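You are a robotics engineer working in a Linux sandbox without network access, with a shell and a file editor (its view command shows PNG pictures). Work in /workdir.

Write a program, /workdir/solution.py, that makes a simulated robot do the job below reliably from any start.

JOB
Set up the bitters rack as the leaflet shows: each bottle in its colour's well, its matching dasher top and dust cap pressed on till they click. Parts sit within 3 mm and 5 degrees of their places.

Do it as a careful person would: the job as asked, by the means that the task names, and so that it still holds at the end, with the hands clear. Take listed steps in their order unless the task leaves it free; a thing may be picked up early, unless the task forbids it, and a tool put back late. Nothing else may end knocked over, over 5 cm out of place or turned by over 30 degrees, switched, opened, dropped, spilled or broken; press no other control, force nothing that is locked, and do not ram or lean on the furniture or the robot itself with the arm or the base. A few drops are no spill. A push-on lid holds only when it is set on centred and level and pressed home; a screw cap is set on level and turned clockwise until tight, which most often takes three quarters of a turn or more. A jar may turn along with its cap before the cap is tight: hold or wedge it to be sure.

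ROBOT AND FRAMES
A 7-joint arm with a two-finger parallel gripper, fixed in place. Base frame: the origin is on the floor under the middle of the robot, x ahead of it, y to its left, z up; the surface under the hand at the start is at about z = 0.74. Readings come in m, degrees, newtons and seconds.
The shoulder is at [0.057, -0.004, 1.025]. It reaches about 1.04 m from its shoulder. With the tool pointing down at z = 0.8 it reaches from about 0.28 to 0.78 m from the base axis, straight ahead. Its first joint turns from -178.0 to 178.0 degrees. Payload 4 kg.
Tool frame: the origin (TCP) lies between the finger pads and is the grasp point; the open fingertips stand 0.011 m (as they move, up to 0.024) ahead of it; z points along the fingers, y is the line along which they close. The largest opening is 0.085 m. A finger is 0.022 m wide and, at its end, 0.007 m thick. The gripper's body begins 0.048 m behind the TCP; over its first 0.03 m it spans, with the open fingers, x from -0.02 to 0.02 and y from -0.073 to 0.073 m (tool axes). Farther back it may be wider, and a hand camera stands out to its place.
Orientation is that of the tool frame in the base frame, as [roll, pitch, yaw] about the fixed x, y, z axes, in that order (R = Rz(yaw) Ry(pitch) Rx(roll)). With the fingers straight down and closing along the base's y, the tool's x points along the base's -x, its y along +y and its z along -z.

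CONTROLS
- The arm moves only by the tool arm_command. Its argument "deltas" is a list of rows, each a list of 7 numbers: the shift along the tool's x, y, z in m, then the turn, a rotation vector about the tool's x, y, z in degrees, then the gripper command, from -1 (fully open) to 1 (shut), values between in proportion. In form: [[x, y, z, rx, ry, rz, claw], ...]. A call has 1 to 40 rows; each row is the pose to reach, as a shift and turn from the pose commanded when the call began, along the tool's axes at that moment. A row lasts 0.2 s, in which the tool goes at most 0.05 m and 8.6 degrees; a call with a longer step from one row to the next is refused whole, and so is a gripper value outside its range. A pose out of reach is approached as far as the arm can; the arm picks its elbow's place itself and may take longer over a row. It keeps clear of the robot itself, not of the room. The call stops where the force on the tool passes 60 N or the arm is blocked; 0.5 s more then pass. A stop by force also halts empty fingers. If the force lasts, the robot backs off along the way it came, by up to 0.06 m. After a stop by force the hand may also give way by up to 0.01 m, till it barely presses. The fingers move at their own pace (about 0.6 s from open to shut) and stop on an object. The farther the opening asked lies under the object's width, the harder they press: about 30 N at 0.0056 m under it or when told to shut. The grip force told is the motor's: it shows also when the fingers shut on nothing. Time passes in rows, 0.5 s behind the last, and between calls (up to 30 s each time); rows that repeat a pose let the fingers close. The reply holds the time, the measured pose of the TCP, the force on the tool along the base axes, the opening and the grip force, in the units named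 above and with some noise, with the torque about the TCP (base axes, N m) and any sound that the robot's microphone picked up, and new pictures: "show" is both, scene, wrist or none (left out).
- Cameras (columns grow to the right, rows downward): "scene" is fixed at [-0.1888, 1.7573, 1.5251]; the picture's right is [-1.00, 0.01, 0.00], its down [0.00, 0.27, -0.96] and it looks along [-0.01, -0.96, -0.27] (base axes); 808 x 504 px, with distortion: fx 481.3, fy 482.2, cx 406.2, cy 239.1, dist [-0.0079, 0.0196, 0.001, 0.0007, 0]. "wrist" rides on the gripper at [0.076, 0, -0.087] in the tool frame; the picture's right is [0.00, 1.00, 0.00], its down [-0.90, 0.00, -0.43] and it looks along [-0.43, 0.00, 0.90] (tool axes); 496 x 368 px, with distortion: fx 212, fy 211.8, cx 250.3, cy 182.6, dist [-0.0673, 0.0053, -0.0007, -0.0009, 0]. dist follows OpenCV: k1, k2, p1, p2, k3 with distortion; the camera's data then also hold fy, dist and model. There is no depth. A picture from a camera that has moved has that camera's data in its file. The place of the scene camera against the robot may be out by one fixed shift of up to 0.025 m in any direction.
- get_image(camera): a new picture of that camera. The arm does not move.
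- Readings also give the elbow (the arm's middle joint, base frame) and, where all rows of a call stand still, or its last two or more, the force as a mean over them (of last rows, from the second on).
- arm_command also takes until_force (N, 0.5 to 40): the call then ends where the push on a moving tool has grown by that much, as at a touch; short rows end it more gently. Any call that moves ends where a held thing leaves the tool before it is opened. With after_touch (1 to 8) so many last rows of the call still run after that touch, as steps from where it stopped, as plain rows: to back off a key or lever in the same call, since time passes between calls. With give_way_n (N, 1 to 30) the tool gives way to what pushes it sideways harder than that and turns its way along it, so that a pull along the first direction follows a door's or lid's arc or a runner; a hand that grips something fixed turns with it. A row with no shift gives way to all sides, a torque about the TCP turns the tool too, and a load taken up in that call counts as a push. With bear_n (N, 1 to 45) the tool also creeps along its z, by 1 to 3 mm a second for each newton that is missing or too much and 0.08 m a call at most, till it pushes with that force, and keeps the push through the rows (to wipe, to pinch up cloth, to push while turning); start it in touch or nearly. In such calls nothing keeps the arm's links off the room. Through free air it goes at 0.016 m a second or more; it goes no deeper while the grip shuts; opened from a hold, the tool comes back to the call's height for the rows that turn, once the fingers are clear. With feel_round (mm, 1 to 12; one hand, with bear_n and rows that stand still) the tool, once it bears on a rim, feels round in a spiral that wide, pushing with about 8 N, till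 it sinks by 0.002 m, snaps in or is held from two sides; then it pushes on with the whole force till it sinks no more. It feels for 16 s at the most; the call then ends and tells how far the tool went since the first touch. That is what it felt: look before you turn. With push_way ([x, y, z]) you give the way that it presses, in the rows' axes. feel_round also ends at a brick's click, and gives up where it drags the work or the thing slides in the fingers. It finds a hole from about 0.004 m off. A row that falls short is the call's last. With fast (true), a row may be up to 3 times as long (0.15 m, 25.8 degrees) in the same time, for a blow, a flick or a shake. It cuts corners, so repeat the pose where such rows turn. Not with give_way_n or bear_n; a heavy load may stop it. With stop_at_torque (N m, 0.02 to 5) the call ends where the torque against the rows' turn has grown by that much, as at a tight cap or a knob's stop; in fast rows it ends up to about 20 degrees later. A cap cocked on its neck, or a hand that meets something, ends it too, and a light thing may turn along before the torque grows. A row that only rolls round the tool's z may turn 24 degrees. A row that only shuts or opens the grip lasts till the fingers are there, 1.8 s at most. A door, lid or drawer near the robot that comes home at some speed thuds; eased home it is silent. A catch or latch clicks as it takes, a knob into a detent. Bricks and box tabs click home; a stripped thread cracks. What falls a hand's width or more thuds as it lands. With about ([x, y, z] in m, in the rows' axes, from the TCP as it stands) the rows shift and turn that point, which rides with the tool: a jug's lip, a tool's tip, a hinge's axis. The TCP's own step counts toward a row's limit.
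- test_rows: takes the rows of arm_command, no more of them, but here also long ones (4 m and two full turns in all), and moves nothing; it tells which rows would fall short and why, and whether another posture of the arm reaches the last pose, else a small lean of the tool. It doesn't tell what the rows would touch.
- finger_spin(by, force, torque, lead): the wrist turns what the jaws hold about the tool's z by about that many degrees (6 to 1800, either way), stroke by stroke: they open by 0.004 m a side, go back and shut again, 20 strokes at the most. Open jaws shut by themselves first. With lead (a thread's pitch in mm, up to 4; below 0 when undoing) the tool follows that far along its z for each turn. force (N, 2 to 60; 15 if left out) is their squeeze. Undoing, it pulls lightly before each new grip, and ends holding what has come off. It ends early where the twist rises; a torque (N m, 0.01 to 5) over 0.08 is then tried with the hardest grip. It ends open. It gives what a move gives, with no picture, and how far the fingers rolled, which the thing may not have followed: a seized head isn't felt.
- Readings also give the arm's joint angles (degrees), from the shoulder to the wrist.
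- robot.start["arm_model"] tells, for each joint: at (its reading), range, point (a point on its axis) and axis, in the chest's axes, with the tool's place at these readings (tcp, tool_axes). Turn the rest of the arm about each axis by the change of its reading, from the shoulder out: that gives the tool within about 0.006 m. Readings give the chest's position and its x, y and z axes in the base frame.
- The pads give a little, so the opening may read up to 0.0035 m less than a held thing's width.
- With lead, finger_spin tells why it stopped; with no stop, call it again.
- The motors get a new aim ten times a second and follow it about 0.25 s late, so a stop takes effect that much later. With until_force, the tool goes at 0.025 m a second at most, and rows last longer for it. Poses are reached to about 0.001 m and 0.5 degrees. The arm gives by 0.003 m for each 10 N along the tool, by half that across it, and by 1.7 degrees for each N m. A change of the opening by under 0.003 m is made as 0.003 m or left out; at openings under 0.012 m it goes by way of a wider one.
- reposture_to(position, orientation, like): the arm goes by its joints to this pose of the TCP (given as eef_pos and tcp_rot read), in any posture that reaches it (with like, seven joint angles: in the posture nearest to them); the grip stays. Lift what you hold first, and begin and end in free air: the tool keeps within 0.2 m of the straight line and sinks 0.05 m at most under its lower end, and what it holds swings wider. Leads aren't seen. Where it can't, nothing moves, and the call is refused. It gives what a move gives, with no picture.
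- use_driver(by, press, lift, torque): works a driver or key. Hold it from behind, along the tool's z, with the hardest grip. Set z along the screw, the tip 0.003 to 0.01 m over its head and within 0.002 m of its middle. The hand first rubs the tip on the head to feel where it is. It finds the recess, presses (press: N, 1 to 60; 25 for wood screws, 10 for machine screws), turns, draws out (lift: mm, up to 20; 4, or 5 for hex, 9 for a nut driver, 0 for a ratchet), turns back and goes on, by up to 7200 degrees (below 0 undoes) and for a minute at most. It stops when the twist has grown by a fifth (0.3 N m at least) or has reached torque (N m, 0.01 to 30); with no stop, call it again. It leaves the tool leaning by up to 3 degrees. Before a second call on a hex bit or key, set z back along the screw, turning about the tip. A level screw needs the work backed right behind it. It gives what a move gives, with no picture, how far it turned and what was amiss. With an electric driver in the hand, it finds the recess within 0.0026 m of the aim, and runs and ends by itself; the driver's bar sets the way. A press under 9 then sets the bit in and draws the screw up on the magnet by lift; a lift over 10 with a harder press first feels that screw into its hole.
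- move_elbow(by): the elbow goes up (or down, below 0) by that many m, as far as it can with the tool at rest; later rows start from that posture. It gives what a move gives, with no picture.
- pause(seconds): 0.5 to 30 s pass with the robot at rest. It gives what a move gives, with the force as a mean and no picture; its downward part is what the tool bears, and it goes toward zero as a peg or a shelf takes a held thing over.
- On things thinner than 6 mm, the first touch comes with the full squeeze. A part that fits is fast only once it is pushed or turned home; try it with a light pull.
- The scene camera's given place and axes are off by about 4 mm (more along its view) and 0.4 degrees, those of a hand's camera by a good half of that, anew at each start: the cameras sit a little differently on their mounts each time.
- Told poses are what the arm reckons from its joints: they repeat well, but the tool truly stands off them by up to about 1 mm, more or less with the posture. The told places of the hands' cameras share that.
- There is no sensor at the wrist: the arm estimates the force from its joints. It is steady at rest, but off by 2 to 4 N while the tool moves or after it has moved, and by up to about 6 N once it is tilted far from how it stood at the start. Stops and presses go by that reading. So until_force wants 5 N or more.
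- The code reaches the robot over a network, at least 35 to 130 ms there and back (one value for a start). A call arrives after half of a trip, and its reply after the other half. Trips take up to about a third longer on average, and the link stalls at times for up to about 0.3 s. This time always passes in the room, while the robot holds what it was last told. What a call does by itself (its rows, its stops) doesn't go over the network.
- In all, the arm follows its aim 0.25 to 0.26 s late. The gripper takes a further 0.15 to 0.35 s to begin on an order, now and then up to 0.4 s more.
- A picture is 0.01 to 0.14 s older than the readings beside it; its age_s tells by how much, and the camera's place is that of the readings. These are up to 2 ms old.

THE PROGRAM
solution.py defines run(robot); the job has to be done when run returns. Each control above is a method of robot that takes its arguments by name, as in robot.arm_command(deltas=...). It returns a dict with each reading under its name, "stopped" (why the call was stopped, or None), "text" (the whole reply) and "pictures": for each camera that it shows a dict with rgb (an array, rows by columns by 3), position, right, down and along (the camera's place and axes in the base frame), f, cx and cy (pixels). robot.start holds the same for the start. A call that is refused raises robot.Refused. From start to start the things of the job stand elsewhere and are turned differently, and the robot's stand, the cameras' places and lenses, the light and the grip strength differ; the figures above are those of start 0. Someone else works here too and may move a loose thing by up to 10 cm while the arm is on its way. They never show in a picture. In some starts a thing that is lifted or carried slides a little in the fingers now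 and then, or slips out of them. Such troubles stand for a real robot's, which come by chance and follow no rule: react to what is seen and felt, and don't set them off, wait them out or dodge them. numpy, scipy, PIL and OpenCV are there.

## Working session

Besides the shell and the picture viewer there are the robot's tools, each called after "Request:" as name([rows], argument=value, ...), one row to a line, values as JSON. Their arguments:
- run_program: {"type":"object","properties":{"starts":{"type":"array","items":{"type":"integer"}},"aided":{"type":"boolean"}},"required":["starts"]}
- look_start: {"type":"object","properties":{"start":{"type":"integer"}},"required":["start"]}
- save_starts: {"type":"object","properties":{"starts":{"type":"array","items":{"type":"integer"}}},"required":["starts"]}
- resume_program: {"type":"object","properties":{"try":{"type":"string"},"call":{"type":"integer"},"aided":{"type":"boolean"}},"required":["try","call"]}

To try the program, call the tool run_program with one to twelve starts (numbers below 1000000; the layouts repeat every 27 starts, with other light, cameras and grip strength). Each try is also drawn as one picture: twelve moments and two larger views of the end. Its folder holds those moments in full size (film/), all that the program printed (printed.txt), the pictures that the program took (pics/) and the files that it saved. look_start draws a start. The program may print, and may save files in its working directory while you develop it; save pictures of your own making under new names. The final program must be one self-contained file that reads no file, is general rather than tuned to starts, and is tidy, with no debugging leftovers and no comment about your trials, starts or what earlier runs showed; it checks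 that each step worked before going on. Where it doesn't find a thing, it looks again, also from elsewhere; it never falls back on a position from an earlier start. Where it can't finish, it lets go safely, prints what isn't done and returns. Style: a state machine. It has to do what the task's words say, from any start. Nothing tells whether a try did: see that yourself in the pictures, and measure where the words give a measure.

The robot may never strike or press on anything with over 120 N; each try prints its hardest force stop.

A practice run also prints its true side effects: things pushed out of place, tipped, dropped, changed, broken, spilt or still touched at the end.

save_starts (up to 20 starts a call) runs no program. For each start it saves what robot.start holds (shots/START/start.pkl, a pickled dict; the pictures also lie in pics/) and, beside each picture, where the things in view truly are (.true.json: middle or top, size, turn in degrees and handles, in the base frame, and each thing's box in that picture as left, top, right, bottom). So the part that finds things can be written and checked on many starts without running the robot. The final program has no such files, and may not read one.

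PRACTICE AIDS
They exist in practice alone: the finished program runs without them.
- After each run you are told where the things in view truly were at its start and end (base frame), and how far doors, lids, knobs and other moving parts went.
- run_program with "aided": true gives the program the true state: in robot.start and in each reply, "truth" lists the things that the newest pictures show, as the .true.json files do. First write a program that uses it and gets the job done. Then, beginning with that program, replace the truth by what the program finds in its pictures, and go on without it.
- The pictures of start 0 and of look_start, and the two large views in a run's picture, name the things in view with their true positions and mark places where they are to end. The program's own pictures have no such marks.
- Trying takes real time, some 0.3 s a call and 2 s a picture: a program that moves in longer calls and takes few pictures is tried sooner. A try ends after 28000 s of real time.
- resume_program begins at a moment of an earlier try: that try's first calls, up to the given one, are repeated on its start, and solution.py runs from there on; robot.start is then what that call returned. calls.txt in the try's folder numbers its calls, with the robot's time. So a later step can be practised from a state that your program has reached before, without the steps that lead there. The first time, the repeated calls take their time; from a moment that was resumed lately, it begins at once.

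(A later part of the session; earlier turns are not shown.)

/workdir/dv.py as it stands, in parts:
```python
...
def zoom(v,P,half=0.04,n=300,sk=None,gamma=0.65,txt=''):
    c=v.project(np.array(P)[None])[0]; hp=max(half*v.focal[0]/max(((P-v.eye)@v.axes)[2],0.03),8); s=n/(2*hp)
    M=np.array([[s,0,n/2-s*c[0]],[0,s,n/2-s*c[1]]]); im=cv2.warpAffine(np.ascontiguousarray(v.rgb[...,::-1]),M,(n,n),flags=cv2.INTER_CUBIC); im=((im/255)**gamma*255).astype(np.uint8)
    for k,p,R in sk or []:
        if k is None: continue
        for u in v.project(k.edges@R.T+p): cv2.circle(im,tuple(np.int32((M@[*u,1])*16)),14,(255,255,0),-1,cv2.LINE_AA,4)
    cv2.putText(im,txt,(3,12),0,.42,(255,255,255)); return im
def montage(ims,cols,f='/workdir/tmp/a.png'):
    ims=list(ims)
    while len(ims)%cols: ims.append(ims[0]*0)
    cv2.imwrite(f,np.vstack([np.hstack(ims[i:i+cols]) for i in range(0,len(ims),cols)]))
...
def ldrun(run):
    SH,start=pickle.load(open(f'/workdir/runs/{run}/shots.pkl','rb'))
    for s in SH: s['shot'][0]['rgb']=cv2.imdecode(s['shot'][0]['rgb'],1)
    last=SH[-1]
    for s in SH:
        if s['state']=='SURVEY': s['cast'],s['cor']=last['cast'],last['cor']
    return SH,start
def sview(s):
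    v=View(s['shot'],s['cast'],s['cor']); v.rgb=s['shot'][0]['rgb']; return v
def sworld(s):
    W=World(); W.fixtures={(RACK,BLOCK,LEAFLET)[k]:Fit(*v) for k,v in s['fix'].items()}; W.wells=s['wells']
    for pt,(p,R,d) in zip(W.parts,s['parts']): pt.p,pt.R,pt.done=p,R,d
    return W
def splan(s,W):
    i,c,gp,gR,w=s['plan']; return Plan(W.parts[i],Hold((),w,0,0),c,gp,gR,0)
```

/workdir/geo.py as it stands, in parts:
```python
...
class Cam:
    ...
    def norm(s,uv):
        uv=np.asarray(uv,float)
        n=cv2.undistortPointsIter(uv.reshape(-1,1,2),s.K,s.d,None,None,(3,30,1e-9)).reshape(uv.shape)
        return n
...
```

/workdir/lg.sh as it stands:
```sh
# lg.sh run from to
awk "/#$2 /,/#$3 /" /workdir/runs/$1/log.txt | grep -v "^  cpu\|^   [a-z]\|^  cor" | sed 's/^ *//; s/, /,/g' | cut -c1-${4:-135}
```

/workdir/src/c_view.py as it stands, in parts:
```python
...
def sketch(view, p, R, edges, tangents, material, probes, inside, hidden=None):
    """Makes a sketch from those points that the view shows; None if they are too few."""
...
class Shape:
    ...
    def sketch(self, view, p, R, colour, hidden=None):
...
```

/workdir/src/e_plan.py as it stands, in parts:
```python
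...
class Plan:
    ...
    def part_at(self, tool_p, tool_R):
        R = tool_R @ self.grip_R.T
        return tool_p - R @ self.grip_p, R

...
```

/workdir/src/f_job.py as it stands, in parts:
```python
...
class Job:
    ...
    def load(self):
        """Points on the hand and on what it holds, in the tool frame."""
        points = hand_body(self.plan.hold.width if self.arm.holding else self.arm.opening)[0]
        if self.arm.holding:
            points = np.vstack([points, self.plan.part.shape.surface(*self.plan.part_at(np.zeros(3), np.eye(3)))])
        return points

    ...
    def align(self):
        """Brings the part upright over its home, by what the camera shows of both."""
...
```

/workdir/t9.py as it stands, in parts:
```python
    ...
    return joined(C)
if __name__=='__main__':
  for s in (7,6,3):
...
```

Request:
run_program(starts=[15,37,2,6,0,1,3,4], aided=true)

```text
start 15: the program ran to its end; ended at 632 s after 335 calls; force stops 0; side effects: none; picture: runs/013_start15/film.png
truly, at the start (base frame, m): bitters bottle middle [0.673, -0.277, 0.804], turned -27.0 degrees; bitters bottle middle [0.821, -0.178, 0.804], turned 19.0 degrees; bitters bottle middle [0.713, -0.179, 0.804], turned 28.0 degrees; bitters bottle middle [0.438, -0.293, 0.804], turned -166.0 degrees; dasher top middle [0.361, -0.462, 0.756], turned -56.0 degrees; dust cap middle [0.267, -0.669, 0.777], turned -141.0 degrees; dasher top middle [0.369, -0.613, 0.755], turned -111.0 degrees; dust cap middle [0.23, -0.699, 0.777], turned -141.0 degrees; dasher top middle [0.198, -0.326, 0.753], turned -63.0 degrees; dust cap middle [0.192, -0.729, 0.777], turned -141.0 degrees; dasher top middle [0.029, -0.691, 0.753], turned -174.0 degrees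; dust cap middle [0.305, -0.64, 0.777], turned -141.0 degrees; drying block middle [0.267, -0.708, 0.756], turned -141.0 degrees
truly, at the end (base frame, m): bitters bottle middle [0.566, -0.395, 0.814], turned -38.0 degrees; bitters bottle middle [0.514, -0.447, 0.814], turned -26.0 degrees; bitters bottle middle [0.461, -0.5, 0.814], turned 28.0 degrees; bitters bottle middle [0.409, -0.552, 0.814], turned -166.0 degrees; dasher top middle [0.566, -0.395, 0.888], turned 75.0 degrees; dust cap middle [0.566, -0.395, 0.905], turned -142.0 degrees; dasher top middle [0.514, -0.447, 0.888], turned 128.0 degrees; dust cap middle [0.514, -0.447, 0.905], turned -92.0 degrees; dasher top middle [0.461, -0.5, 0.888], turned 135.0 degrees; dust cap middle [0.461, -0.5, 0.905], turned -97.0 degrees; dasher top middle [0.409, -0.552, 0.888], turned -158.0 degrees; dust cap middle [0.409, -0.552, 0.905], turned -142.0 degrees
The rack is set up.
cpu 190 CARRY>RECOVER@40; lose orange bottle in RECOVER; CHOOSE>SEARCH@42

start 37: the program ran to its end; ended at 713 s after 366 calls; force stops 0; side effects: none; picture: runs/013_start37/film.png
truly, at the start (base frame, m): bitters bottle middle [0.854, -0.046, 0.804], turned 28.0 degrees; bitters bottle middle [0.567, 0.063, 0.804], turned 24.0 degrees; bitters bottle middle [0.842, 0.345, 0.804], turned 37.0 degrees; bitters bottle middle [0.703, 0.248, 0.804], turned 128.0 degrees; dasher top middle [0.662, -0.347, 0.756], turned -79.0 degrees; dust cap middle [0.52, -0.335, 0.777], turned -91.0 degrees; dasher top middle [0.777, -0.113, 0.753], turned 42.0 degrees; dust cap middle [0.519, -0.383, 0.777], turned -91.0 degrees; dasher top middle [0.569, -0.068, 0.753], turned -167.0 degrees; dust cap middle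 [0.517, -0.431, 0.777], turned -91.0 degrees; dasher top middle [0.556, -0.152, 0.753], turned -93.0 degrees; dust cap middle [0.521, -0.287, 0.777], turned -91.0 degrees; drying block middle [0.549, -0.36, 0.756], turned -91.0 degrees
truly, at the end (base frame, m): bitters bottle middle [0.679, 0.021, 0.814], turned 58.0 degrees; bitters bottle middle [0.68, -0.053, 0.814], turned 25.0 degrees; bitters bottle middle [0.68, -0.126, 0.814], turned -22.0 degrees; bitters bottle middle [0.68, -0.201, 0.814], turned 127.0 degrees; dasher top middle [0.679, 0.021, 0.888], turned -105.0 degrees; dust cap middle [0.679, 0.021, 0.905], turned -103.0 degrees; dasher top middle [0.68, -0.053, 0.888], turned -167.0 degrees; dust cap middle [0.68, -0.053, 0.905], turned -75.0 degrees; dasher top middle [0.68, -0.126, 0.888], turned -167.0 degrees; dust cap middle [0.68, -0.126, 0.905], turned -88.0 degrees; dasher top middle [0.68, -0.201, 0.888], turned -113.0 degrees; dust cap middle [0.68, -0.201, 0.905], turned -106.0 degrees
The rack is set up.
cpu 217 INSERT>ALIGN@126; refused@177; aside green dasher top; refused@224; refused@226

start 2: the program ran to its end; ended at 671 s after 351 calls; force stops 0; side effects: none; picture: runs/013_start2/film.png
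truly, at the start (base frame, m): bitters bottle middle [0.863, 0.284, 0.804], turned -61.0 degrees; bitters bottle middle [0.639, 0.211, 0.804], turned 105.0 degrees; bitters bottle middle [0.763, 0.066, 0.804], turned -117.0 degrees; bitters bottle middle [0.632, 0.143, 0.804], turned -177.0 degrees; dasher top middle [0.612, -0.191, 0.753], turned -82.0 degrees
truly, at the end (base frame, m): bitters bottle middle [0.68, 0.02, 0.814], turned -61.0 degrees; bitters bottle middle [0.68, -0.053, 0.814], turned 105.0 degrees; bitters bottle middle [0.679, -0.127, 0.814], turned -117.0 degrees; bitters bottle middle [0.679, -0.201, 0.814], turned -177.0 degrees; dasher top middle [0.68, 0.02, 0.888], turned 179.0 degrees; dust cap middle [0.68, 0.02, 0.905], turned -91.0 degrees; dasher top middle [0.68, -0.053, 0.888], turned -120.0 degrees; dust cap middle [0.68, -0.053, 0.905], turned -89.0 degrees; dasher top middle [0.679, -0.127, 0.888], turned -150.0 degrees; dust cap middle [0.679, -0.127, 0.905], turned -75.0 degrees; dasher top middle [0.679, -0.201, 0.888], turned -120.0 degrees; dust cap middle [0.679, -0.201, 0.905], turned -103.0 degrees; drying block middle [0.498, -0.319, 0.756], turned -89.0 degrees
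The rack is set up.
cpu 214 INSERT>ALIGN@203; INSERT>ALIGN@208; INSERT>SET_DOWN@213

start 6: the program ran to its end; ended at 679 s after 353 calls; force stops 0; side effects: none; picture: runs/013_start6/film.png
truly, at the start (base frame, m): bitters bottle middle [0.425, 0.091, 0.804], turned -9.0 degrees; bitters bottle middle [0.506, 0.205, 0.804], turned -23.0 degrees; bitters bottle middle [0.801, 0.196, 0.804], turned 64.0 degrees; bitters bottle middle [0.633, 0.483, 0.804], turned 25.0 degrees; dasher top middle [0.622, -0.02, 0.756], turned -112.0 degrees; dust cap middle [0.473, -0.209, 0.777], turned -80.0 degrees; dasher top middle [0.478, -0.392, 0.753], turned -169.0 degrees; dust cap middle [0.481, -0.257, 0.777], turned -80.0 degrees; dasher top middle [0.655, -0.155, 0.753], turned 73.0 degrees; dust cap middle [0.49, -0.304, 0.777], turned -80.0 degrees; dasher top middle [0.58, -0.429, 0.753], turned 163.0 degrees; dust cap middle [0.464, -0.162, 0.777], turned -80.0 degrees; drying block middle [0.507, -0.228, 0.756], turned -80.0 degrees
truly, at the end (base frame, m): bitters bottle middle [0.68, 0.121, 0.814], turned -10.0 degrees; bitters bottle middle [0.679, 0.047, 0.814], turned -22.0 degrees; bitters bottle middle [0.68, -0.028, 0.814], turned 64.0 degrees; bitters bottle middle [0.679, -0.101, 0.814], turned -49.0 degrees; dasher top middle [0.68, 0.121, 0.888], turned 176.0 degrees; dust cap middle [0.68, 0.121, 0.905], turned -82.0 degrees; dasher top middle [0.679, 0.047, 0.888], turned 148.0 degrees; dust cap middle [0.679, 0.047, 0.905], turned -79.0 degrees; dasher top middle [0.68, -0.028, 0.888], turned -113.0 degrees; dust cap middle [0.68, -0.028, 0.905], turned -79.0 degrees; dasher top middle [0.679, -0.101, 0.888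], turned -120.0 degrees; dust cap middle [0.679, -0.101, 0.905], turned -80.0 degrees; drying block middle [0.507, -0.228, 0.756], turned -80.0 degrees
The rack is set up.
cpu 206 aside yellow dasher top; aside orange dasher top

start 0: the program ran to its end; ended at 798 s after 418 calls; force stops 0; side effects: none; picture: runs/013_start0/film.png
truly, at the start (base frame, m): bitters bottle middle [0.711, 0.316, 0.804], turned 166.0 degrees; bitters bottle middle [0.582, 0.14, 0.804], turned -46.0 degrees; bitters bottle middle [0.605, 0.244, 0.804], turned -120.0 degrees; bitters bottle middle [0.488, -0.022, 0.804], turned 160.0 degrees; dasher top middle [0.464, -0.331, 0.756], turned 44.0 degrees; dust cap middle [0.581, -0.313, 0.777], turned -95.0 degrees; dasher top middle [0.486, -0.267, 0.753], turned 5.0 degrees; dust cap middle [0.576, -0.361, 0.777], turned -95.0 degrees; dasher top middle [0.751, -0.214, 0.753], turned -175.0 degrees; dust cap middle [0.572, -0.409, 0.777], turned -95.0 degrees; dasher top middle [0.549, -0.133, 0.753], turned 113.0 degrees; dust cap middle [0.585, -0.265, 0.777], turned -95.0 degrees; drying block middle [0.609, -0.34, 0.756], turned -95.0 degrees
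truly, at the end (base frame, m): bitters bottle middle [0.679, 0.071, 0.814], turned 166.0 degrees; bitters bottle middle [0.681, -0.003, 0.814], turned -45.0 degrees; bitters bottle middle [0.679, -0.077, 0.814], turned 180.0 degrees; bitters bottle middle [0.679, -0.151, 0.814], turned 161.0 degrees; dasher top middle [0.679, 0.071, 0.888], turned 106.0 degrees; dust cap middle [0.679, 0.071, 0.905], turned 101.0 degrees; dasher top middle [0.681, -0.003, 0.888], turned -166.0 degrees; dust cap middle [0.681, -0.003, 0.905], turned -133.0 degrees; dasher top middle [0.679, -0.077, 0.888], turned -161.0 degrees; dust cap middle [0.679, -0.077, 0.905], turned -146.0 degrees; dasher top middle [0.679, -0.151, 0.888], turned -150.0 degrees; dust cap middle [0.679, -0.151, 0.905], turned -106.0 degrees; drying block middle [0.609, -0.34, 0.756], turned -95.0 degrees
The rack is set up.
cpu 233 INSERT>ALIGN@250; INSERT>ALIGN@255; INSERT>SET_DOWN@260; INSERT>ALIGN@285; INSERT>ALIGN@290; INSERT>SET_DOWN@295; INSERT>ALIGN@320; INSERT>ALIGN@325; INSERT>SET_DOWN@330; SET_DOWN>RECOVER@334; lose orange dust cap in RECOVER; CHOOSE>SEARCH@336

start 1: the program ran to its end; ended at 681 s after 352 calls; force stops 0; side effects: none; picture: runs/013_start1/film.png
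truly, at the start (base frame, m): bitters bottle middle [0.527, 0.008, 0.804], turned -28.0 degrees; bitters bottle middle [0.701, 0.055, 0.804], turned -19.0 degrees; bitters bottle middle [0.812, 0.276, 0.804], turned 21.0 degrees; bitters bottle middle [0.539, 0.24, 0.804], turned 127.0 degrees; dasher top middle [0.435, -0.028, 0.756], turned 137.0 degrees; dust cap middle [0.572, -0.263, 0.777], turned -86.0 degrees; dasher top middle [0.437, -0.296, 0.753], turned -140.0 degrees; dust cap middle [0.575, -0.311, 0.777], turned -86.0 degrees; dasher top middle [0.513, -0.439, 0.753], turned -4.0 degrees; dust cap middle [0.578, -0.359, 0.777], turned -86.0 degrees; dasher top middle [0.54, -0.134, 0.753], turned -96.0 degrees; dust cap middle [0.569, -0.215, 0.777], turned -86.0 degrees; drying block middle [0.604, -0.285, 0.756], turned -86.0 degrees; leaflet middle [0.829, -0.331, 0.873], turned -77.0 degrees
truly, at the end (base frame, m): bitters bottle middle [0.63, 0.12, 0.814], turned -28.0 degrees; bitters bottle middle [0.63, 0.047, 0.814], turned -18.0 degrees; bitters bottle middle [0.629, -0.027, 0.814], turned -39.0 degrees; bitters bottle middle [0.63, -0.102, 0.814], turned 67.0 degrees; dasher top middle [0.63, 0.12, 0.888], turned 169.0 degrees; dust cap middle [0.63, 0.12, 0.905], turned -85.0 degrees; dasher top middle [0.63, 0.047, 0.888], turned 151.0 degrees; dust cap middle [0.63, 0.047, 0.905], turned -96.0 degrees; dasher top middle [0.629, -0.027, 0.888], turned -149.0 degrees; dust cap middle [0.629, -0.027, 0.905], turned -87.0 degrees; dasher top middle [0.63, -0.102, 0.888], turned -76.0 degrees; dust cap middle [0.63, -0.102, 0.905], turned -99.0 degrees; drying block middle [0.604, -0.285, 0.756], turned -86.0 degrees
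The rack is set up.
cpu 216 APPROACH>CHOOSE@108; INSERT>ALIGN@206; INSERT>ALIGN@211; INSERT>SET_DOWN@216

start 3: the program ran to its end; ended at 627 s after 315 calls; force stops 0; side effects: none; picture: runs/013_start3/film.png
truly, at the start (base frame, m): bitters bottle middle [0.631, 0.419, 0.804], turned -17.0 degrees; bitters bottle middle [0.583, 0.115, 0.804], turned -45.0 degrees; bitters bottle middle [0.472, 0.132, 0.804], turned 13.0 degrees; bitters bottle middle [0.818, 0.125, 0.804], turned -14.0 degrees; dasher top middle [0.43, -0.136, 0.756], turned -52.0 degrees; dasher top middle [0.609, -0.161, 0.753], turned 24.0 degrees; dust cap middle [0.606, -0.271, 0.777], turned -86.0 degrees
truly, at the end (base frame, m): bitters bottle middle [0.68, 0.071, 0.814], turned -62.0 degrees; bitters bottle middle [0.68, -0.003, 0.814], turned -45.0 degrees; bitters bottle middle [0.679, -0.077, 0.814], turned 15.0 degrees; bitters bottle middle [0.68, -0.151, 0.814], turned -60.0 degrees; dasher top middle [0.68, 0.071, 0.888], turned 134.0 degrees; dust cap middle [0.68, 0.071, 0.905], turned -79.0 degrees; dasher top middle [0.738, 0.007, 0.753], turned 105.0 degrees; dust cap middle [0.612, -0.366, 0.777], turned -86.0 degrees; dasher top middle [0.679, -0.077, 0.888], turned -170.0 degrees; dust cap middle [0.679, -0.077, 0.905], turned -133.0 degrees; dasher top middle [0.68, -0.151, 0.888], turned -160.0 degrees; dust cap middle [0.68, -0.151, 0.905], turned -92.0 degrees
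Not done: green dasher top, green dust cap
cpu 215 aside green dasher top; APPROACH>CHOOSE@30; lose yellow dasher top in APPROACH; APPROACH>CHOOSE@142; CHOOSE>SEARCH@142; CHOOSE>CHOOSE@199; INSERT>ALIGN@267; INSERT>ALIGN@272; INSERT>SET_DOWN@277

start 4: the program ran to its end; ended at 738 s after 375 calls; force stops 0; side effects: none; picture: runs/013_start4/film.png
truly, at the start (base frame, m): bitters bottle middle [0.467, 0.222, 0.804], turned 17.0 degrees; bitters bottle middle [0.694, 0.305, 0.804], turned -77.0 degrees; bitters bottle middle [0.555, 0.289, 0.804], turned 60.0 degrees; bitters bottle middle [0.629, 0.392, 0.804], turned 93.0 degrees; dasher top middle [0.429, -0.475, 0.755], turned -74.0 degrees; dust cap middle [0.592, -0.312, 0.777], turned -85.0 degrees; dasher top middle [0.45, -0.101, 0.753], turned -29.0 degrees; dust cap middle [0.596, -0.36, 0.777], turned -85.0 degrees; dasher top middle [0.554, -0.174, 0.753], turned 143.0 degrees; dust cap middle [0.601, -0.407, 0.777], turned -85.0 degrees; dasher top middle [0.324, -0.269, 0.753], turned -53.0 degrees; dust cap middle [0.588, -0.264, 0.777], turned -85.0 degrees; drying block middle [0.624, -0.333, 0.756], turned -85.0 degrees; leaflet middle [0.855, -0.24, 0.873], turned -81.0 degrees
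truly, at the end (base frame, m): bitters bottle middle [0.629, 0.071, 0.814], turned 17.0 degrees; bitters bottle middle [0.63, -0.004, 0.814], turned -76.0 degrees; bitters bottle middle [0.629, -0.077, 0.814], turned 60.0 degrees; bitters bottle middle [0.63, -0.152, 0.814], turned 92.0 degrees; dasher top middle [0.629, 0.071, 0.888], turned 74.0 degrees; dust cap middle [0.629, 0.071, 0.905], turned -74.0 degrees; dasher top middle [0.63, -0.004, 0.888], turned -165.0 degrees; dust cap middle [0.63, -0.004, 0.905], turned -70.0 degrees; dasher top middle [0.629, -0.077, 0.888], turned -176.0 degrees; dust cap middle [0.629, -0.077, 0.905], turned -69.0 degrees; dasher top middle [0.63, -0.152, 0.888], turned -176.0 degrees; dust cap middle [0.63, -0.152, 0.905], turned -81.0 degrees
The rack is set up.
cpu 234 INSERT>ALIGN@124; INSERT>ALIGN@129; INSERT>SET_DOWN@134; refused@204; lose yellow dasher top in APPROACH; APPROACH>CHOOSE@226; CHOOSE>SEARCH@226; aside yellow dasher top
```

```bash
cd /workdir && sh lg.sh 013_start0 238 262 150; echo; sh lg.sh 013_start2 192 206 150;
```

```text
#238 t486.7 p[0.5724,-0.4092,0.8355] w0.04 F[-0.8,0.9,0.4] q[-39,58,-1,50,1,71,83]  
#239 t487.5 p[0.5724,-0.4092,0.8359] w0.04 F[-0.8,1.0,0.3] q[-39,58,-1,50,1,71,83]  
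shot 48
observe True d[-0.5,-0.3,0.0] a0.0 err[-0.6,-0.3,0.0] tilt 0.0/0
GRASP yellow dust cap
#240 t489.6 p[0.5711,-0.4091,0.8259] w0.04 F[-1.8,0.2,1.0] q[-39,59,-1,52,1,70,83]  
#241 t491.8 p[0.5714,-0.4095,0.7948] w0.04 F[-1.6,-0.5,0.6] q[-39,61,-1,53,1,66,83]  
#242 t493.2 p[0.5715,-0.4095,0.7951] w0.0156 F[-1.5,-0.5,0.9] q[-39,61,-1,53,1,66,83]  
CARRY yellow dust cap
#243 t495.6 p[0.5715,-0.4093,0.9783] w0.0156 F[-1.6,-1.0,-0.8] q[-39,54,-1,33,1,93,84]  
#244 t498.0 p[0.6772,-0.0766,0.9782] w0.0156 F[-1.1,0.2,0.4] q[-8,47,-2,47,2,86,52]  
#245 t499.0 p[0.6776,-0.0771,0.9782] w0.0156 F[-0.9,0.3,0.2] q[-8,47,-2,47,2,86,52]  
ALIGN yellow dust cap
#246 t500.0 p[0.6772,-0.0772,0.9713] w0.0156 F[-1.1,0.2,1.2] q[-8,47,-2,48,2,85,52]  
#247 t500.8 p[0.6773,-0.0772,0.9717] w0.0156 F[-1.2,0.2,1.3] q[-8,47,-2,48,2,85,52]  
shot 49
fit dust cap d[-1.6,-1.6,0.1] a2.0 e0.54 m0.66 err[-2.6,-2.0,-3.3] tilt 2.0/0
fit dust cap d[-2.0,-2.0,-1.0] a2.5 e0.57 m0.68 err[-3.1,-2.6,-4.4] tilt 2.5/0
fit dasher top d[0.8,0.6,0.0] a0.0 e0.51 m0.81 err[-0.4,0.4,0.0] tilt 0.0/0
INSERT yellow dust cap
#248 t502.3 p[0.6814,-0.0737,0.9558] w0.0156 F[-2.8,0.3,-1.3] q[-6,50,-1,46,3,86,50]  
#249 t503.9 p[0.6815,-0.0742,0.9429] w0.0156 F[-1.3,0.7,0.1] q[-6,50,-1,47,3,84,50] STOP:5: the force on the tool changed by 
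#250 t505.3 p[0.6809,-0.074,0.9726] w0.0156 F[-0.9,0.7,-1.3] q[-6,50,-1,43,3,89,51]  
ALIGN yellow dust cap
#251 t506.3 p[0.6809,-0.074,0.9728] w0.0156 F[-1.8,1.0,-0.6] q[-6,49,-1,44,3,88,51]  
#252 t507.1 p[0.6809,-0.074,0.9728] w0.0156 F[-1.7,0.9,-0.6] q[-6,49,-1,44,3,88,51]  
shot 50
fit dust cap d[-0.2,-0.4,0.8] a0.4 e0.56 m0.72 err[-3.2,-3.4,-5.4] tilt 0.6/2
fit dust cap d[-0.1,-0.3,1.1] a0.4 e0.56 m0.71 err[-3.1,-3.3,-5.1] tilt 0.7/2
fit dasher top d[0.6,0.3,0.0] a0.0 e0.48 m0.78 err[-0.1,0.5,0.0] tilt 0.0/0
INSERT yellow dust cap
#253 t508.8 p[0.6816,-0.073,0.9554] w0.0156 F[-2.0,0.1,0.8] q[-6,50,-1,46,3,86,50]  
#254 t510.5 p[0.6818,-0.073,0.942] w0.0156 F[-1.6,0.6,2.6] q[-6,50,-1,47,3,84,50] STOP:5: the force on the tool changed by 
#255 t511.9 p[0.681,-0.0734,0.9724] w0.0156 F[-1.4,-0.1,0.3] q[-6,50,-1,43,3,89,50]  
ALIGN yellow dust cap
#256 t512.9 p[0.681,-0.0733,0.9722] w0.0156 F[-1.4,-0.1,0.3] q[-6,50,-1,43,3,89,50]  
#257 t513.6 p[0.681,-0.0733,0.9722] w0.0156 F[-1.4,0.0,0.2] q[-6,50,-1,43,3,89,50]  
shot 51
fit dust cap d[0.1,-0.1,0.2] a0.2 e0.57 m0.73 err[-3.2,-3.9,-4.7] tilt 0.4/3
fit dust cap d[0.2,0.1,0.5] a0.4 e0.57 m0.72 err[-3.0,-3.7,-4.4] tilt 0.5/3
fit dasher top d[-0.1,-0.0,0.0] a0.0 e0.48 m0.78 err[-0.5,0.3,0.0] tilt 0.0/0
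INSERT yellow dust cap
#258 t515.3 p[0.6813,-0.0733,0.9552] w0.0156 F[-2.6,-0.8,1.2] q[-6,50,-1,46,3,86,50]  
#259 t517.1 p[0.6815,-0.074,0.9412] w0.0156 F[-2.4,-1.2,0.6] q[-6,50,-1,48,3,84,50] STOP:6: the force on the tool changed by 
#260 t518.5 p[0.6816,-0.0726,0.9722] w0.0156 F[-1.7,-0.9,-0.2] q[-6,50,-1,43,3,89,50]  
SET_DOWN yellow dust cap
#261 t519.6 p[0.6816,-0.0716,0.9778] w0.0156 F[-0.3,-0.8,0.6] q[-6,50,-1,42,3,90,50]  
#262 t523.0 p[0.5239,-0.1213,0.9773] w0.0156 F[-1.1,-0.4,0.5] q[-15,28,0,82,0,72,0]  

#192 t390.9 p[0.6067,-0.1886,0.7699] w0.0257 F[-1.6,-1.1,0.2] q[-26,47,-4,94,-10,27,129]  
CARRY green dasher top
#193 t393.3 p[0.6062,-0.189,0.9689] w0.0257 F[0.6,-1.2,1.8] q[-24,31,-2,81,-8,55,124]  
#194 t398.9 p[0.5452,-0.1907,1.0031] w0.0257 F[0.0,-0.3,-2.3] q[-26,11,-2,129,16,-12,61]  
#195 t404.2 p[0.6633,-0.056,0.9769] w0.0257 F[-0.4,-1.3,-3.3] q[-25,51,-2,128,39,-89,1]  
#196 t405.2 p[0.6633,-0.0559,0.9768] w0.0257 F[-0.1,-1.2,-2.8] q[-25,51,-2,128,39,-89,1]  
ALIGN green dasher top
#197 t406.4 p[0.6633,-0.0563,0.9453] w0.0257 F[0.9,-1.6,-2.6] q[-26,56,-2,127,39,-92,4]  
#198 t407.1 p[0.6633,-0.0562,0.9455] w0.0257 F[1.1,-1.7,-2.7] q[-26,56,-2,127,39,-92,4]  
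shot 41
fit dasher top d[3.4,0.9,-3.3] a1.6 e0.63 m0.65 err[2.5,1.1,-3.4] tilt 1.8/1
fit dasher top d[4.0,1.0,-3.9] a1.4 e0.62 m0.65 err[3.1,1.3,-4.0] tilt 1.6/1
fit bottle d[-1.4,-0.5,0.0] a0.0 e0.69 m0.00 err[-1.1,0.6,0.0] tilt 0.0/0
#199 t408.7 p[0.6593,-0.0576,0.9493] w0.0257 F[-0.2,0.0,-2.5] q[-26,54,-1,128,40,-90,2]  
#200 t409.5 p[0.6593,-0.0574,0.9492] w0.0257 F[-0.1,0.2,-2.5] q[-26,54,-1,128,40,-90,2]  
shot 42
fit dasher top d[0.3,-0.0,-0.1] a0.1 e0.64 m0.61 err[2.6,1.9,-3.3] tilt 0.3/1
fit dasher top d[0.3,-0.0,-0.1] a0.0 e0.63 m0.66 err[2.6,1.9,-3.3] tilt 0.3/1
fit bottle d[-0.6,-0.0,0.0] a0.0 e0.66 m0.00 err[-1.0,0.8,0.0] tilt 0.0/0
INSERT green dasher top
#201 t411.5 p[0.6592,-0.0575,0.9171] w0.0257 F[-0.9,1.7,-3.0] q[-26,60,-1,126,40,-92,5]  
#202 t413.1 p[0.6591,-0.0571,0.9059] w0.0257 F[1.1,0.8,-2.0] q[-25,62,0,126,40,-94,6] STOP:5: the force on the tool changed by 
#203 t414.5 p[0.6592,-0.0579,0.949] w0.0257 F[1.1,0.2,-3.6] q[-26,54,-1,128,40,-89,2]  
ALIGN green dasher top
#204 t415.5 p[0.6591,-0.0578,0.9491] w0.0257 F[1.3,0.6,-3.7] q[-26,54,-1,128,40,-89,2]  
#205 t416.3 p[0.6591,-0.0578,0.9491] w0.0257 F[1.2,0.3,-3.7] q[-26,54,-1,128,40,-89,2]  
shot 43
fit dasher top d[0.2,0.1,-0.4] a0.3 e0.63 m0.65 err[2.5,1.6,-4.0] tilt 0.5/2
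fit dasher top d[0.4,0.2,-0.6] a0.4 e0.63 m0.65 err[2.7,1.7,-4.2] tilt 0.6/2
fit bottle d[-0.5,0.1,0.0] a0.0 e0.64 m0.00 err[-1.3,0.9,0.0] tilt 0.0/0
INSERT green dasher top
#206 t418.3 p[0.659,-0.0579,0.9179] w0.0257 F[-0.8,-1.9,-2.3] q[-26,59,-1,126,40,-92,5]  
```

```bash
cd /workdir && cat sh_al.py; sh lg.sh 013_start4 112 130 150; echo; sh lg.sh 013_start37 114 134 150
```

```text
from dv import *
SH,_=ldrun(sys.argv[1]); ims=[]
for i in map(int,sys.argv[2:]):
    s=SH[i]; v=sview(s); W=sworld(s); pl=splan(s,W); pt=pl.part; sk=[]
    if s['holding']:
        p,R=pl.part_at(v.tool_p,v.tool_R); sk.append((pt.shape.sketch(v,p,R,pt.colour),p,R)); v.cover(pt.shape.surface(p,R)); P=p-0.035*UP
        b=pt.base
        if b and b.p is not None: sk.append((b.shape.sketch(v,b.p,b.R,b.colour,W.shade(b)),b.p,b.R))
    else:
        P=pt.middle; sk.append((pt.shape.sketch(v,pt.p,pt.R,pt.colour,W.shade(pt)),pt.p,pt.R))
    ims.append(zoom(v,P,0.075,400,sk,txt=f"{i} {s['state']}"))
montage(ims,3)
#112 t234.2 p[0.3245,-0.2651,0.7676] w0.0504 F[-0.5,-0.9,1.1] q[-38,37,2,119,13,26,154]  
#113 t235.9 p[0.3245,-0.2651,0.7676] w0.0256 F[-0.5,-1.1,1.1] q[-38,37,2,119,13,26,154]  
CARRY purple dasher top
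#114 t238.1 p[0.3246,-0.2653,0.9308] w0.0256 F[0.0,-0.8,-0.3] q[-41,18,-2,109,9,56,160]  
#115 t241.2 p[0.3763,-0.0515,0.9897] w0.0256 F[3.3,0.1,-2.5] q[-46,21,-3,111,-36,79,153]  
#116 t244.2 p[0.6198,-0.1634,0.9459] w0.0256 F[3.3,2.3,-3.6] q[-49,64,-2,83,-80,94,147]  
#117 t245.2 p[0.6197,-0.1631,0.9462] w0.0256 F[3.3,2.4,-3.6] q[-49,64,-2,83,-80,94,147]  
ALIGN purple dasher top
#118 t246.2 p[0.6197,-0.1631,0.9461] w0.0256 F[3.3,2.4,-3.6] q[-49,64,-2,83,-80,94,147]  
#119 t246.9 p[0.6197,-0.1631,0.9461] w0.0256 F[3.3,2.3,-3.6] q[-49,64,-2,83,-80,94,147]  
shot 29
fit dasher top d[2.2,2.8,-5.0] a1.2 e0.57 m0.49 err[1.9,3.3,-4.3] tilt 1.3/0
fit dasher top d[2.3,3.0,-5.2] a1.3 e0.57 m0.49 err[2.0,3.5,-4.4] tilt 1.4/0
fit bottle d[-0.9,-1.0,0.0] a0.0 e0.54 m0.00 err[-0.5,-0.8,0.0] tilt 0.0/0
#120 t248.5 p[0.618,-0.1662,0.9522] w0.0256 F[4.1,1.7,-3.8] q[-49,63,-2,83,-80,94,145]  
#121 t249.3 p[0.6179,-0.1662,0.952] w0.0256 F[4.1,1.7,-3.8] q[-49,63,-2,83,-80,94,145]  
shot 30
fit dasher top d[0.1,0.3,-0.2] a0.5 e0.57 m0.50 err[2.0,3.5,-3.9] tilt 0.4/1
fit dasher top d[0.2,0.4,-0.3] a0.5 e0.57 m0.48 err[2.1,3.6,-4.1] tilt 0.4/1
fit bottle d[-0.3,0.1,0.0] a0.0 e0.53 m0.00 err[-0.4,-0.2,0.0] tilt 0.0/0
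INSERT purple dasher top
#122 t251.3 p[0.6177,-0.1669,0.9203] w0.0256 F[3.7,1.4,-4.4] q[-49,66,-2,82,-79,93,147]  
#123 t252.9 p[0.6179,-0.1671,0.9077] w0.0256 F[2.5,1.4,-2.2] q[-49,68,-2,81,-79,93,148] STOP:5: the force on the tool changed by 
#124 t254.3 p[0.6174,-0.1662,0.952] w0.0256 F[3.1,0.8,-4.5] q[-50,62,-2,83,-79,93,145]  
ALIGN purple dasher top
#125 t255.2 p[0.6174,-0.1662,0.9515] w0.0256 F[3.1,0.8,-4.5] q[-50,62,-2,83,-79,93,145]  
#126 t256.0 p[0.6174,-0.1662,0.9516] w0.0256 F[3.0,0.9,-4.5] q[-50,62,-2,83,-79,93,145]  
shot 31
fit dasher top d[0.0,-0.2,0.1] a0.3 e0.58 m0.49 err[2.4,3.2,-4.5] tilt 0.5/2
fit dasher top d[-0.0,-0.3,0.1] a0.3 e0.58 m0.52 err[2.4,3.2,-4.4] tilt 0.6/2
fit bottle d[0.2,0.0,0.0] a0.0 e0.55 m0.00 err[-0.0,-0.2,0.0] tilt 0.0/0
INSERT purple dasher top
#127 t257.9 p[0.6172,-0.1658,0.9194] w0.0256 F[3.4,-0.1,-3.4] q[-50,66,-2,82,-79,92,148]  
#128 t259.7 p[0.6175,-0.1669,0.9078] w0.0256 F[3.1,0.7,-3.2] q[-50,68,-2,81,-78,92,148] STOP:5: the force on the tool changed by 
#129 t261.1 p[0.6178,-0.1662,0.9516] w0.0256 F[3.9,2.1,-5.0] q[-50,63,-3,83,-79,92,145]  
ALIGN purple dasher top
#130 t262.2 p[0.6179,-0.1661,0.9514] w0.0256 F[3.9,2.1,-5.1] q[-50,63,-3,83,-79,92,145]  

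#114 t243.2 p[0.5561,-0.1429,0.768] w0.0509 F[-0.3,0.7,-1.7] q[-3,48,2,94,29,41,69]  
#115 t244.6 p[0.5561,-0.1429,0.7678] w0.0259 F[-0.3,0.7,-1.8] q[-3,48,2,94,29,41,69]  
CARRY purple dasher top
#116 t246.7 p[0.5557,-0.143,0.9308] w0.0259 F[0.4,-0.6,-0.6] q[-6,33,-2,86,24,62,79]  
#117 t249.8 p[0.483,-0.0729,0.9888] w0.0259 F[0.2,0.9,-1.5] q[-27,29,-3,84,-20,82,100]  
#118 t252.8 p[0.6726,-0.214,0.9519] w0.0259 F[-1.1,1.7,-0.5] q[-46,65,-2,53,-64,92,121]  
#119 t253.7 p[0.6727,-0.2136,0.9522] w0.0259 F[-1.2,1.7,-0.6] q[-46,65,-2,53,-64,92,121]  
ALIGN purple dasher top
#120 t254.7 p[0.6727,-0.2136,0.9521] w0.0259 F[-1.1,1.6,-0.6] q[-46,65,-2,53,-64,92,121]  
#121 t255.5 p[0.6727,-0.2136,0.9521] w0.0259 F[-1.1,1.7,-0.6] q[-46,65,-2,53,-64,92,121]  
shot 29
fit dasher top d[0.8,1.8,-3.7] a1.7 e0.50 m0.57 err[0.9,2.1,-3.0] tilt 1.8/0
fit dasher top d[0.9,2.2,-4.4] a2.0 e0.50 m0.55 err[1.1,2.5,-3.7] tilt 2.1/0
fit bottle d[-1.3,-2.5,0.0] a0.0 e0.51 m0.29 err[-0.4,-2.4,0.0] tilt 0.0/0
#122 t257.2 p[0.6707,-0.2174,0.9554] w0.0259 F[-1.6,-0.1,-0.6] q[-47,66,-3,52,-64,94,121]  
#123 t258.0 p[0.6707,-0.2174,0.9554] w0.0259 F[-1.6,-0.1,-0.6] q[-47,66,-3,52,-64,94,121]  
shot 30
fit dasher top d[0.1,0.4,-0.8] a0.2 e0.52 m0.56 err[1.2,2.1,-3.9] tilt 0.3/2
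fit dasher top d[0.0,0.2,-0.6] a1.4 e0.51 m0.56 err[1.2,2.0,-3.7] tilt 1.4/2
fit bottle d[-0.8,-1.3,0.0] a0.0 e0.50 m0.34 err[-0.6,-2.6,0.0] tilt 0.0/0
INSERT purple dasher top
#124 t260.0 p[0.6702,-0.2178,0.9242] w0.0259 F[-1.7,-0.6,-1.3] q[-47,68,-3,52,-64,92,123]  
#125 t261.7 p[0.6706,-0.2187,0.9122] w0.0259 F[-1.7,1.3,-0.4] q[-47,70,-3,52,-64,92,124] STOP:5: the force on the tool changed by 
#126 t263.1 p[0.6706,-0.2177,0.9567] w0.0259 F[-1.6,1.2,-1.6] q[-47,66,-4,52,-63,93,121]  
ALIGN purple dasher top
#127 t264.0 p[0.6706,-0.2177,0.9564] w0.0259 F[-1.6,1.3,-1.6] q[-47,66,-4,52,-63,93,121]  
#128 t264.8 p[0.6706,-0.2177,0.9565] w0.0259 F[-1.6,1.3,-1.6] q[-47,66,-4,52,-63,93,121]  
shot 31
fit dasher top d[-0.1,-0.1,-0.2] a2.0 e0.52 m0.56 err[1.1,2.7,-4.1] tilt 2.2/2
fit dasher top d[0.0,-0.0,-0.4] a2.1 e0.52 m0.56 err[1.2,2.8,-4.3] tilt 2.4/2
fit bottle d[-0.6,-0.7,0.0] a0.0 e0.49 m0.46 err[-0.8,-2.6,0.0] tilt 0.0/0
INSERT purple dasher top
#129 t266.9 p[0.6696,-0.2185,0.9234] w0.0259 F[-0.6,1.3,-0.6] q[-48,69,-5,52,-64,92,124]  
#130 t269.2 p[0.6703,-0.2183,0.8978] w0.0259 F[-1.2,1.6,1.6] q[-48,72,-5,52,-64,91,126] STOP:8: the force on the tool changed by 
RELEASE purple dasher top
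#131 t270.4 p[0.6703,-0.2183,0.8976] w0.0506 F[-1.5,1.4,0.2] q[-48,72,-5,52,-64,91,126]  
PRESS purple dasher top
#132 t271.6 p[0.6695,-0.2185,0.9183] w0.0506 F[-0.7,0.2,0.4] q[-48,70,-5,52,-63,92,125]  
#133 t273.0 p[0.6695,-0.2185,0.9183] w0.0131 F[-0.7,0.2,0.4] q[-48,70,-5,52,-63,92,125]  
#134 t275.2 p[0.6706,-0.2191,0.9076] w0.0134 F[-2.2,1.8,2.8] q[-48,72,-6,51,-63,92,125] STOP:8: the force on the tool changed by {'heard': 'snap'}
```

```bash
cd /workdir && cat > t20.py <<'EOF'
from dv import *
NM={'bottle':('bitters bottle',0.064),'dasher top':('dasher top',0.004),'dust cap':('dust cap',0.015)}
def tr(s,shape,p,R):
    T=[t for t in s['truth'] or [] if t['name']==NM[shape.name][0]]
    if not T: return None
    c=p+NM[shape.name][1]*R[:,2]; t=min(T,key=lambda t:np.linalg.norm(c-t['centre']))
    return (c-t['centre'],t) if np.linalg.norm(c-t['centre'])<0.03 else None
if __name__=='__main__':
  D=[]
  for run in sorted(glob.glob('runs/01[23]_*')):
    SH,_=ldrun(run[5:]); prev=None; out=[]
    for i,s in enumerate(SH):
        if s['state']=='ALIGN' and prev!='ALIGN':
            W=sworld(s); pl=splan(s,W); _,tp,tR,_=s['shot']; p,R=pl.part_at(tp,tR); e=tr(s,pl.part.shape,p,R)
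            if e: out.append(f"{pl.part.shape.name[-3:]}{np.round(e[0]@tR*1e3).astype(int).tolist()}t{e[1]['tilt']}".replace(' ','')); D.append((run[5:],i,s))
        prev=s['state']
    print(run[5:],' '.join(out))
  pickle.dump(D,open('tmp/align.pkl','wb'))
EOF
python3 t20.py
```

```text
012_start15 tle[1,0,0]t0 tle[1,-1,0]t0 tle[1,0,0]t0 top[0,0,-1]t0 top[-1,0,-1]t2 top[-1,0,0]t1 top[0,0,0]t1 cap[0,-1,1]t1 cap[0,0,0]t0 cap[0,-1,0]t0 cap[0,0,0]t0 cap[-1,0,0]t1 cap[1,0,0]t0 cap[0,-1,0]t0 cap[0,0,0]t0 cap[0,-1,0]t0 cap[0,0,0]t0
012_start33 tle[1,0,0]t0 tle[0,0,0]t0 tle[0,0,0]t0 tle[2,0,-3]t1 top[0,1,0]t0 top[0,0,-1]t0 top[2,1,-3]t1 top[0,0,0]t1 cap[-1,1,1]t0 cap[-1,0,0]t0 cap[0,-1,0]t0 cap[-1,0,0]t0
012_start34 tle[1,0,1]t0 tle[-1,1,0]t0 tle[0,0,0]t0 tle[0,0,0]t0 top[0,0,0]t1 top[1,0,0]t0 top[0,0,1]t0 top[0,0,0]t0 top[1,0,1]t1 cap[-1,0,0]t0 cap[-1,0,1]t0 cap[-1,1,0]t0 cap[0,0,0]t0
012_start37 tle[1,0,0]t0 tle[0,-1,0]t0 tle[1,0,0]t0 top[0,0,1]t1 top[0,0,0]t0 top[0,0,0]t1 top[0,0,0]t0 cap[-1,0,0]t0 cap[-1,0,0]t0 cap[0,0,1]t0 cap[-1,0,0]t0 cap[0,0,1]t0 cap[-1,-1,0]t0 cap[-1,0,0]t0
013_start0 tle[0,0,1]t0 tle[0,0,0]t0 tle[0,-1,0]t0 tle[0,0,0]t0 top[0,0,0]t1 top[1,1,0]t0 top[0,0,0]t0 top[1,0,0]t0 cap[-1,0,2]t0 cap[-1,0,3]t0 cap[-1,0,1]t0 cap[0,0,1]t0 cap[0,0,0]t0 cap[0,0,1]t0 cap[1,0,1]t0
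013_start1 tle[0,-1,0]t0 tle[-1,-1,0]t0 tle[0,-1,0]t0 tle[0,0,0]t0 top[0,-1,0]t0 top[0,-1,0]t1 top[0,0,0]t1 top[0,0,0]t0 top[0,0,1]t0 cap[0,0,1]t0 cap[0,0,0]t0 cap[0,0,1]t0 cap[0,0,0]t0
013_start15 tle[1,0,0]t0 tle[1,-1,-4]t0 tle[0,0,0]t0 tle[1,0,0]t0 top[1,0,0]t0 top[0,0,0]t1 top[-1,0,0]t1 top[0,1,-1]t1 cap[0,0,0]t0 cap[0,-1,0]t0 cap[0,0,0]t0 cap[1,0,0]t0
013_start2 tle[0,-1,0]t0 tle[0,-1,0]t0 tle[0,-1,0]t0 tle[-1,-2,0]t1 top[0,-1,-1]t1 top[0,-1,0]t0 top[0,-1,0]t1 top[0,0,-1]t1 top[-1,-1,0]t0 cap[1,-1,0]t0 cap[0,-1,1]t0 cap[0,-1,1]t0 cap[-1,-1,0]t0
013_start3 tle[0,-1,0]t0 tle[0,0,-10]t0 tle[0,0,0]t0 tle[1,0,1]t0 top[0,-1,-1]t0 top[1,-1,0]t0 top[2,0,0]t1 cap[0,0,0]t0 cap[0,0,1]t0 cap[-1,-1,1]t0 cap[-1,0,1]t0
013_start37 tle[0,0,-1]t0 tle[0,0,0]t0 tle[0,0,0]t0 tle[-1,0,0]t0 top[1,0,0]t0 top[0,0,0]t1 top[1,0,0]t1 top[1,0,-1]t0 cap[0,0,1]t0 cap[-1,-1,1]t0 cap[0,0,0]t1 cap[-1,0,0]t0
013_start4 tle[0,0,0]t0 tle[0,0,0]t0 tle[0,0,0]t0 tle[0,0,0]t0 top[1,-1,0]t0 top[0,0,0]t1 top[1,0,0]t1 top[0,0,0]t0 top[0,0,1]t0 cap[-1,-1,1]t0 cap[-1,1,1]t0 cap[-1,0,1]t0 cap[-1,0,1]t0
013_start6 tle[0,-1,0]t0 tle[1,-1,0]t0 tle[-1,0,-1]t0 tle[0,-1,0]t0 top[-1,0,-1]t0 top[0,0,0]t1 top[-1,-1,-1]t1 top[-1,-1,0]t0 cap[0,-1,0]t0 cap[-1,-1,1]t0 cap[0,0,1]t0 cap[0,0,0]t0
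```

```bash
cd /workdir && cat > t21.py <<'EOF'
from t20 import *
D=pickle.load(open('tmp/align.pkl','rb')); ims=[]
for run,i in [('013_start0',49),('013_start2',41),('013_start4',29),('013_start37',29),('013_start1',None),('013_start3',None)]:
    s=[d for d in D if d[0]==run and (d[1]==i or i is None and d[2]['plan'][0]%3==2)][0][2]
    v=sview(s); W=sworld(s); pl=splan(s,W); pt=pl.part; p,R=pl.part_at(v.tool_p,v.tool_R)
    ims.append(zoom(v,p+R[:,2]*(pt.shape.low+pt.shape.high)/2,0.03,460,[(pt.shape.sketch(v,p,R,pt.colour),p,R)],txt=run+str(np.round(s['cor']*[1e3,1e3,1e3,1,1,1],1))))
montage(ims,3)
EOF
python3 t21.py
```

```text
(no output)
```

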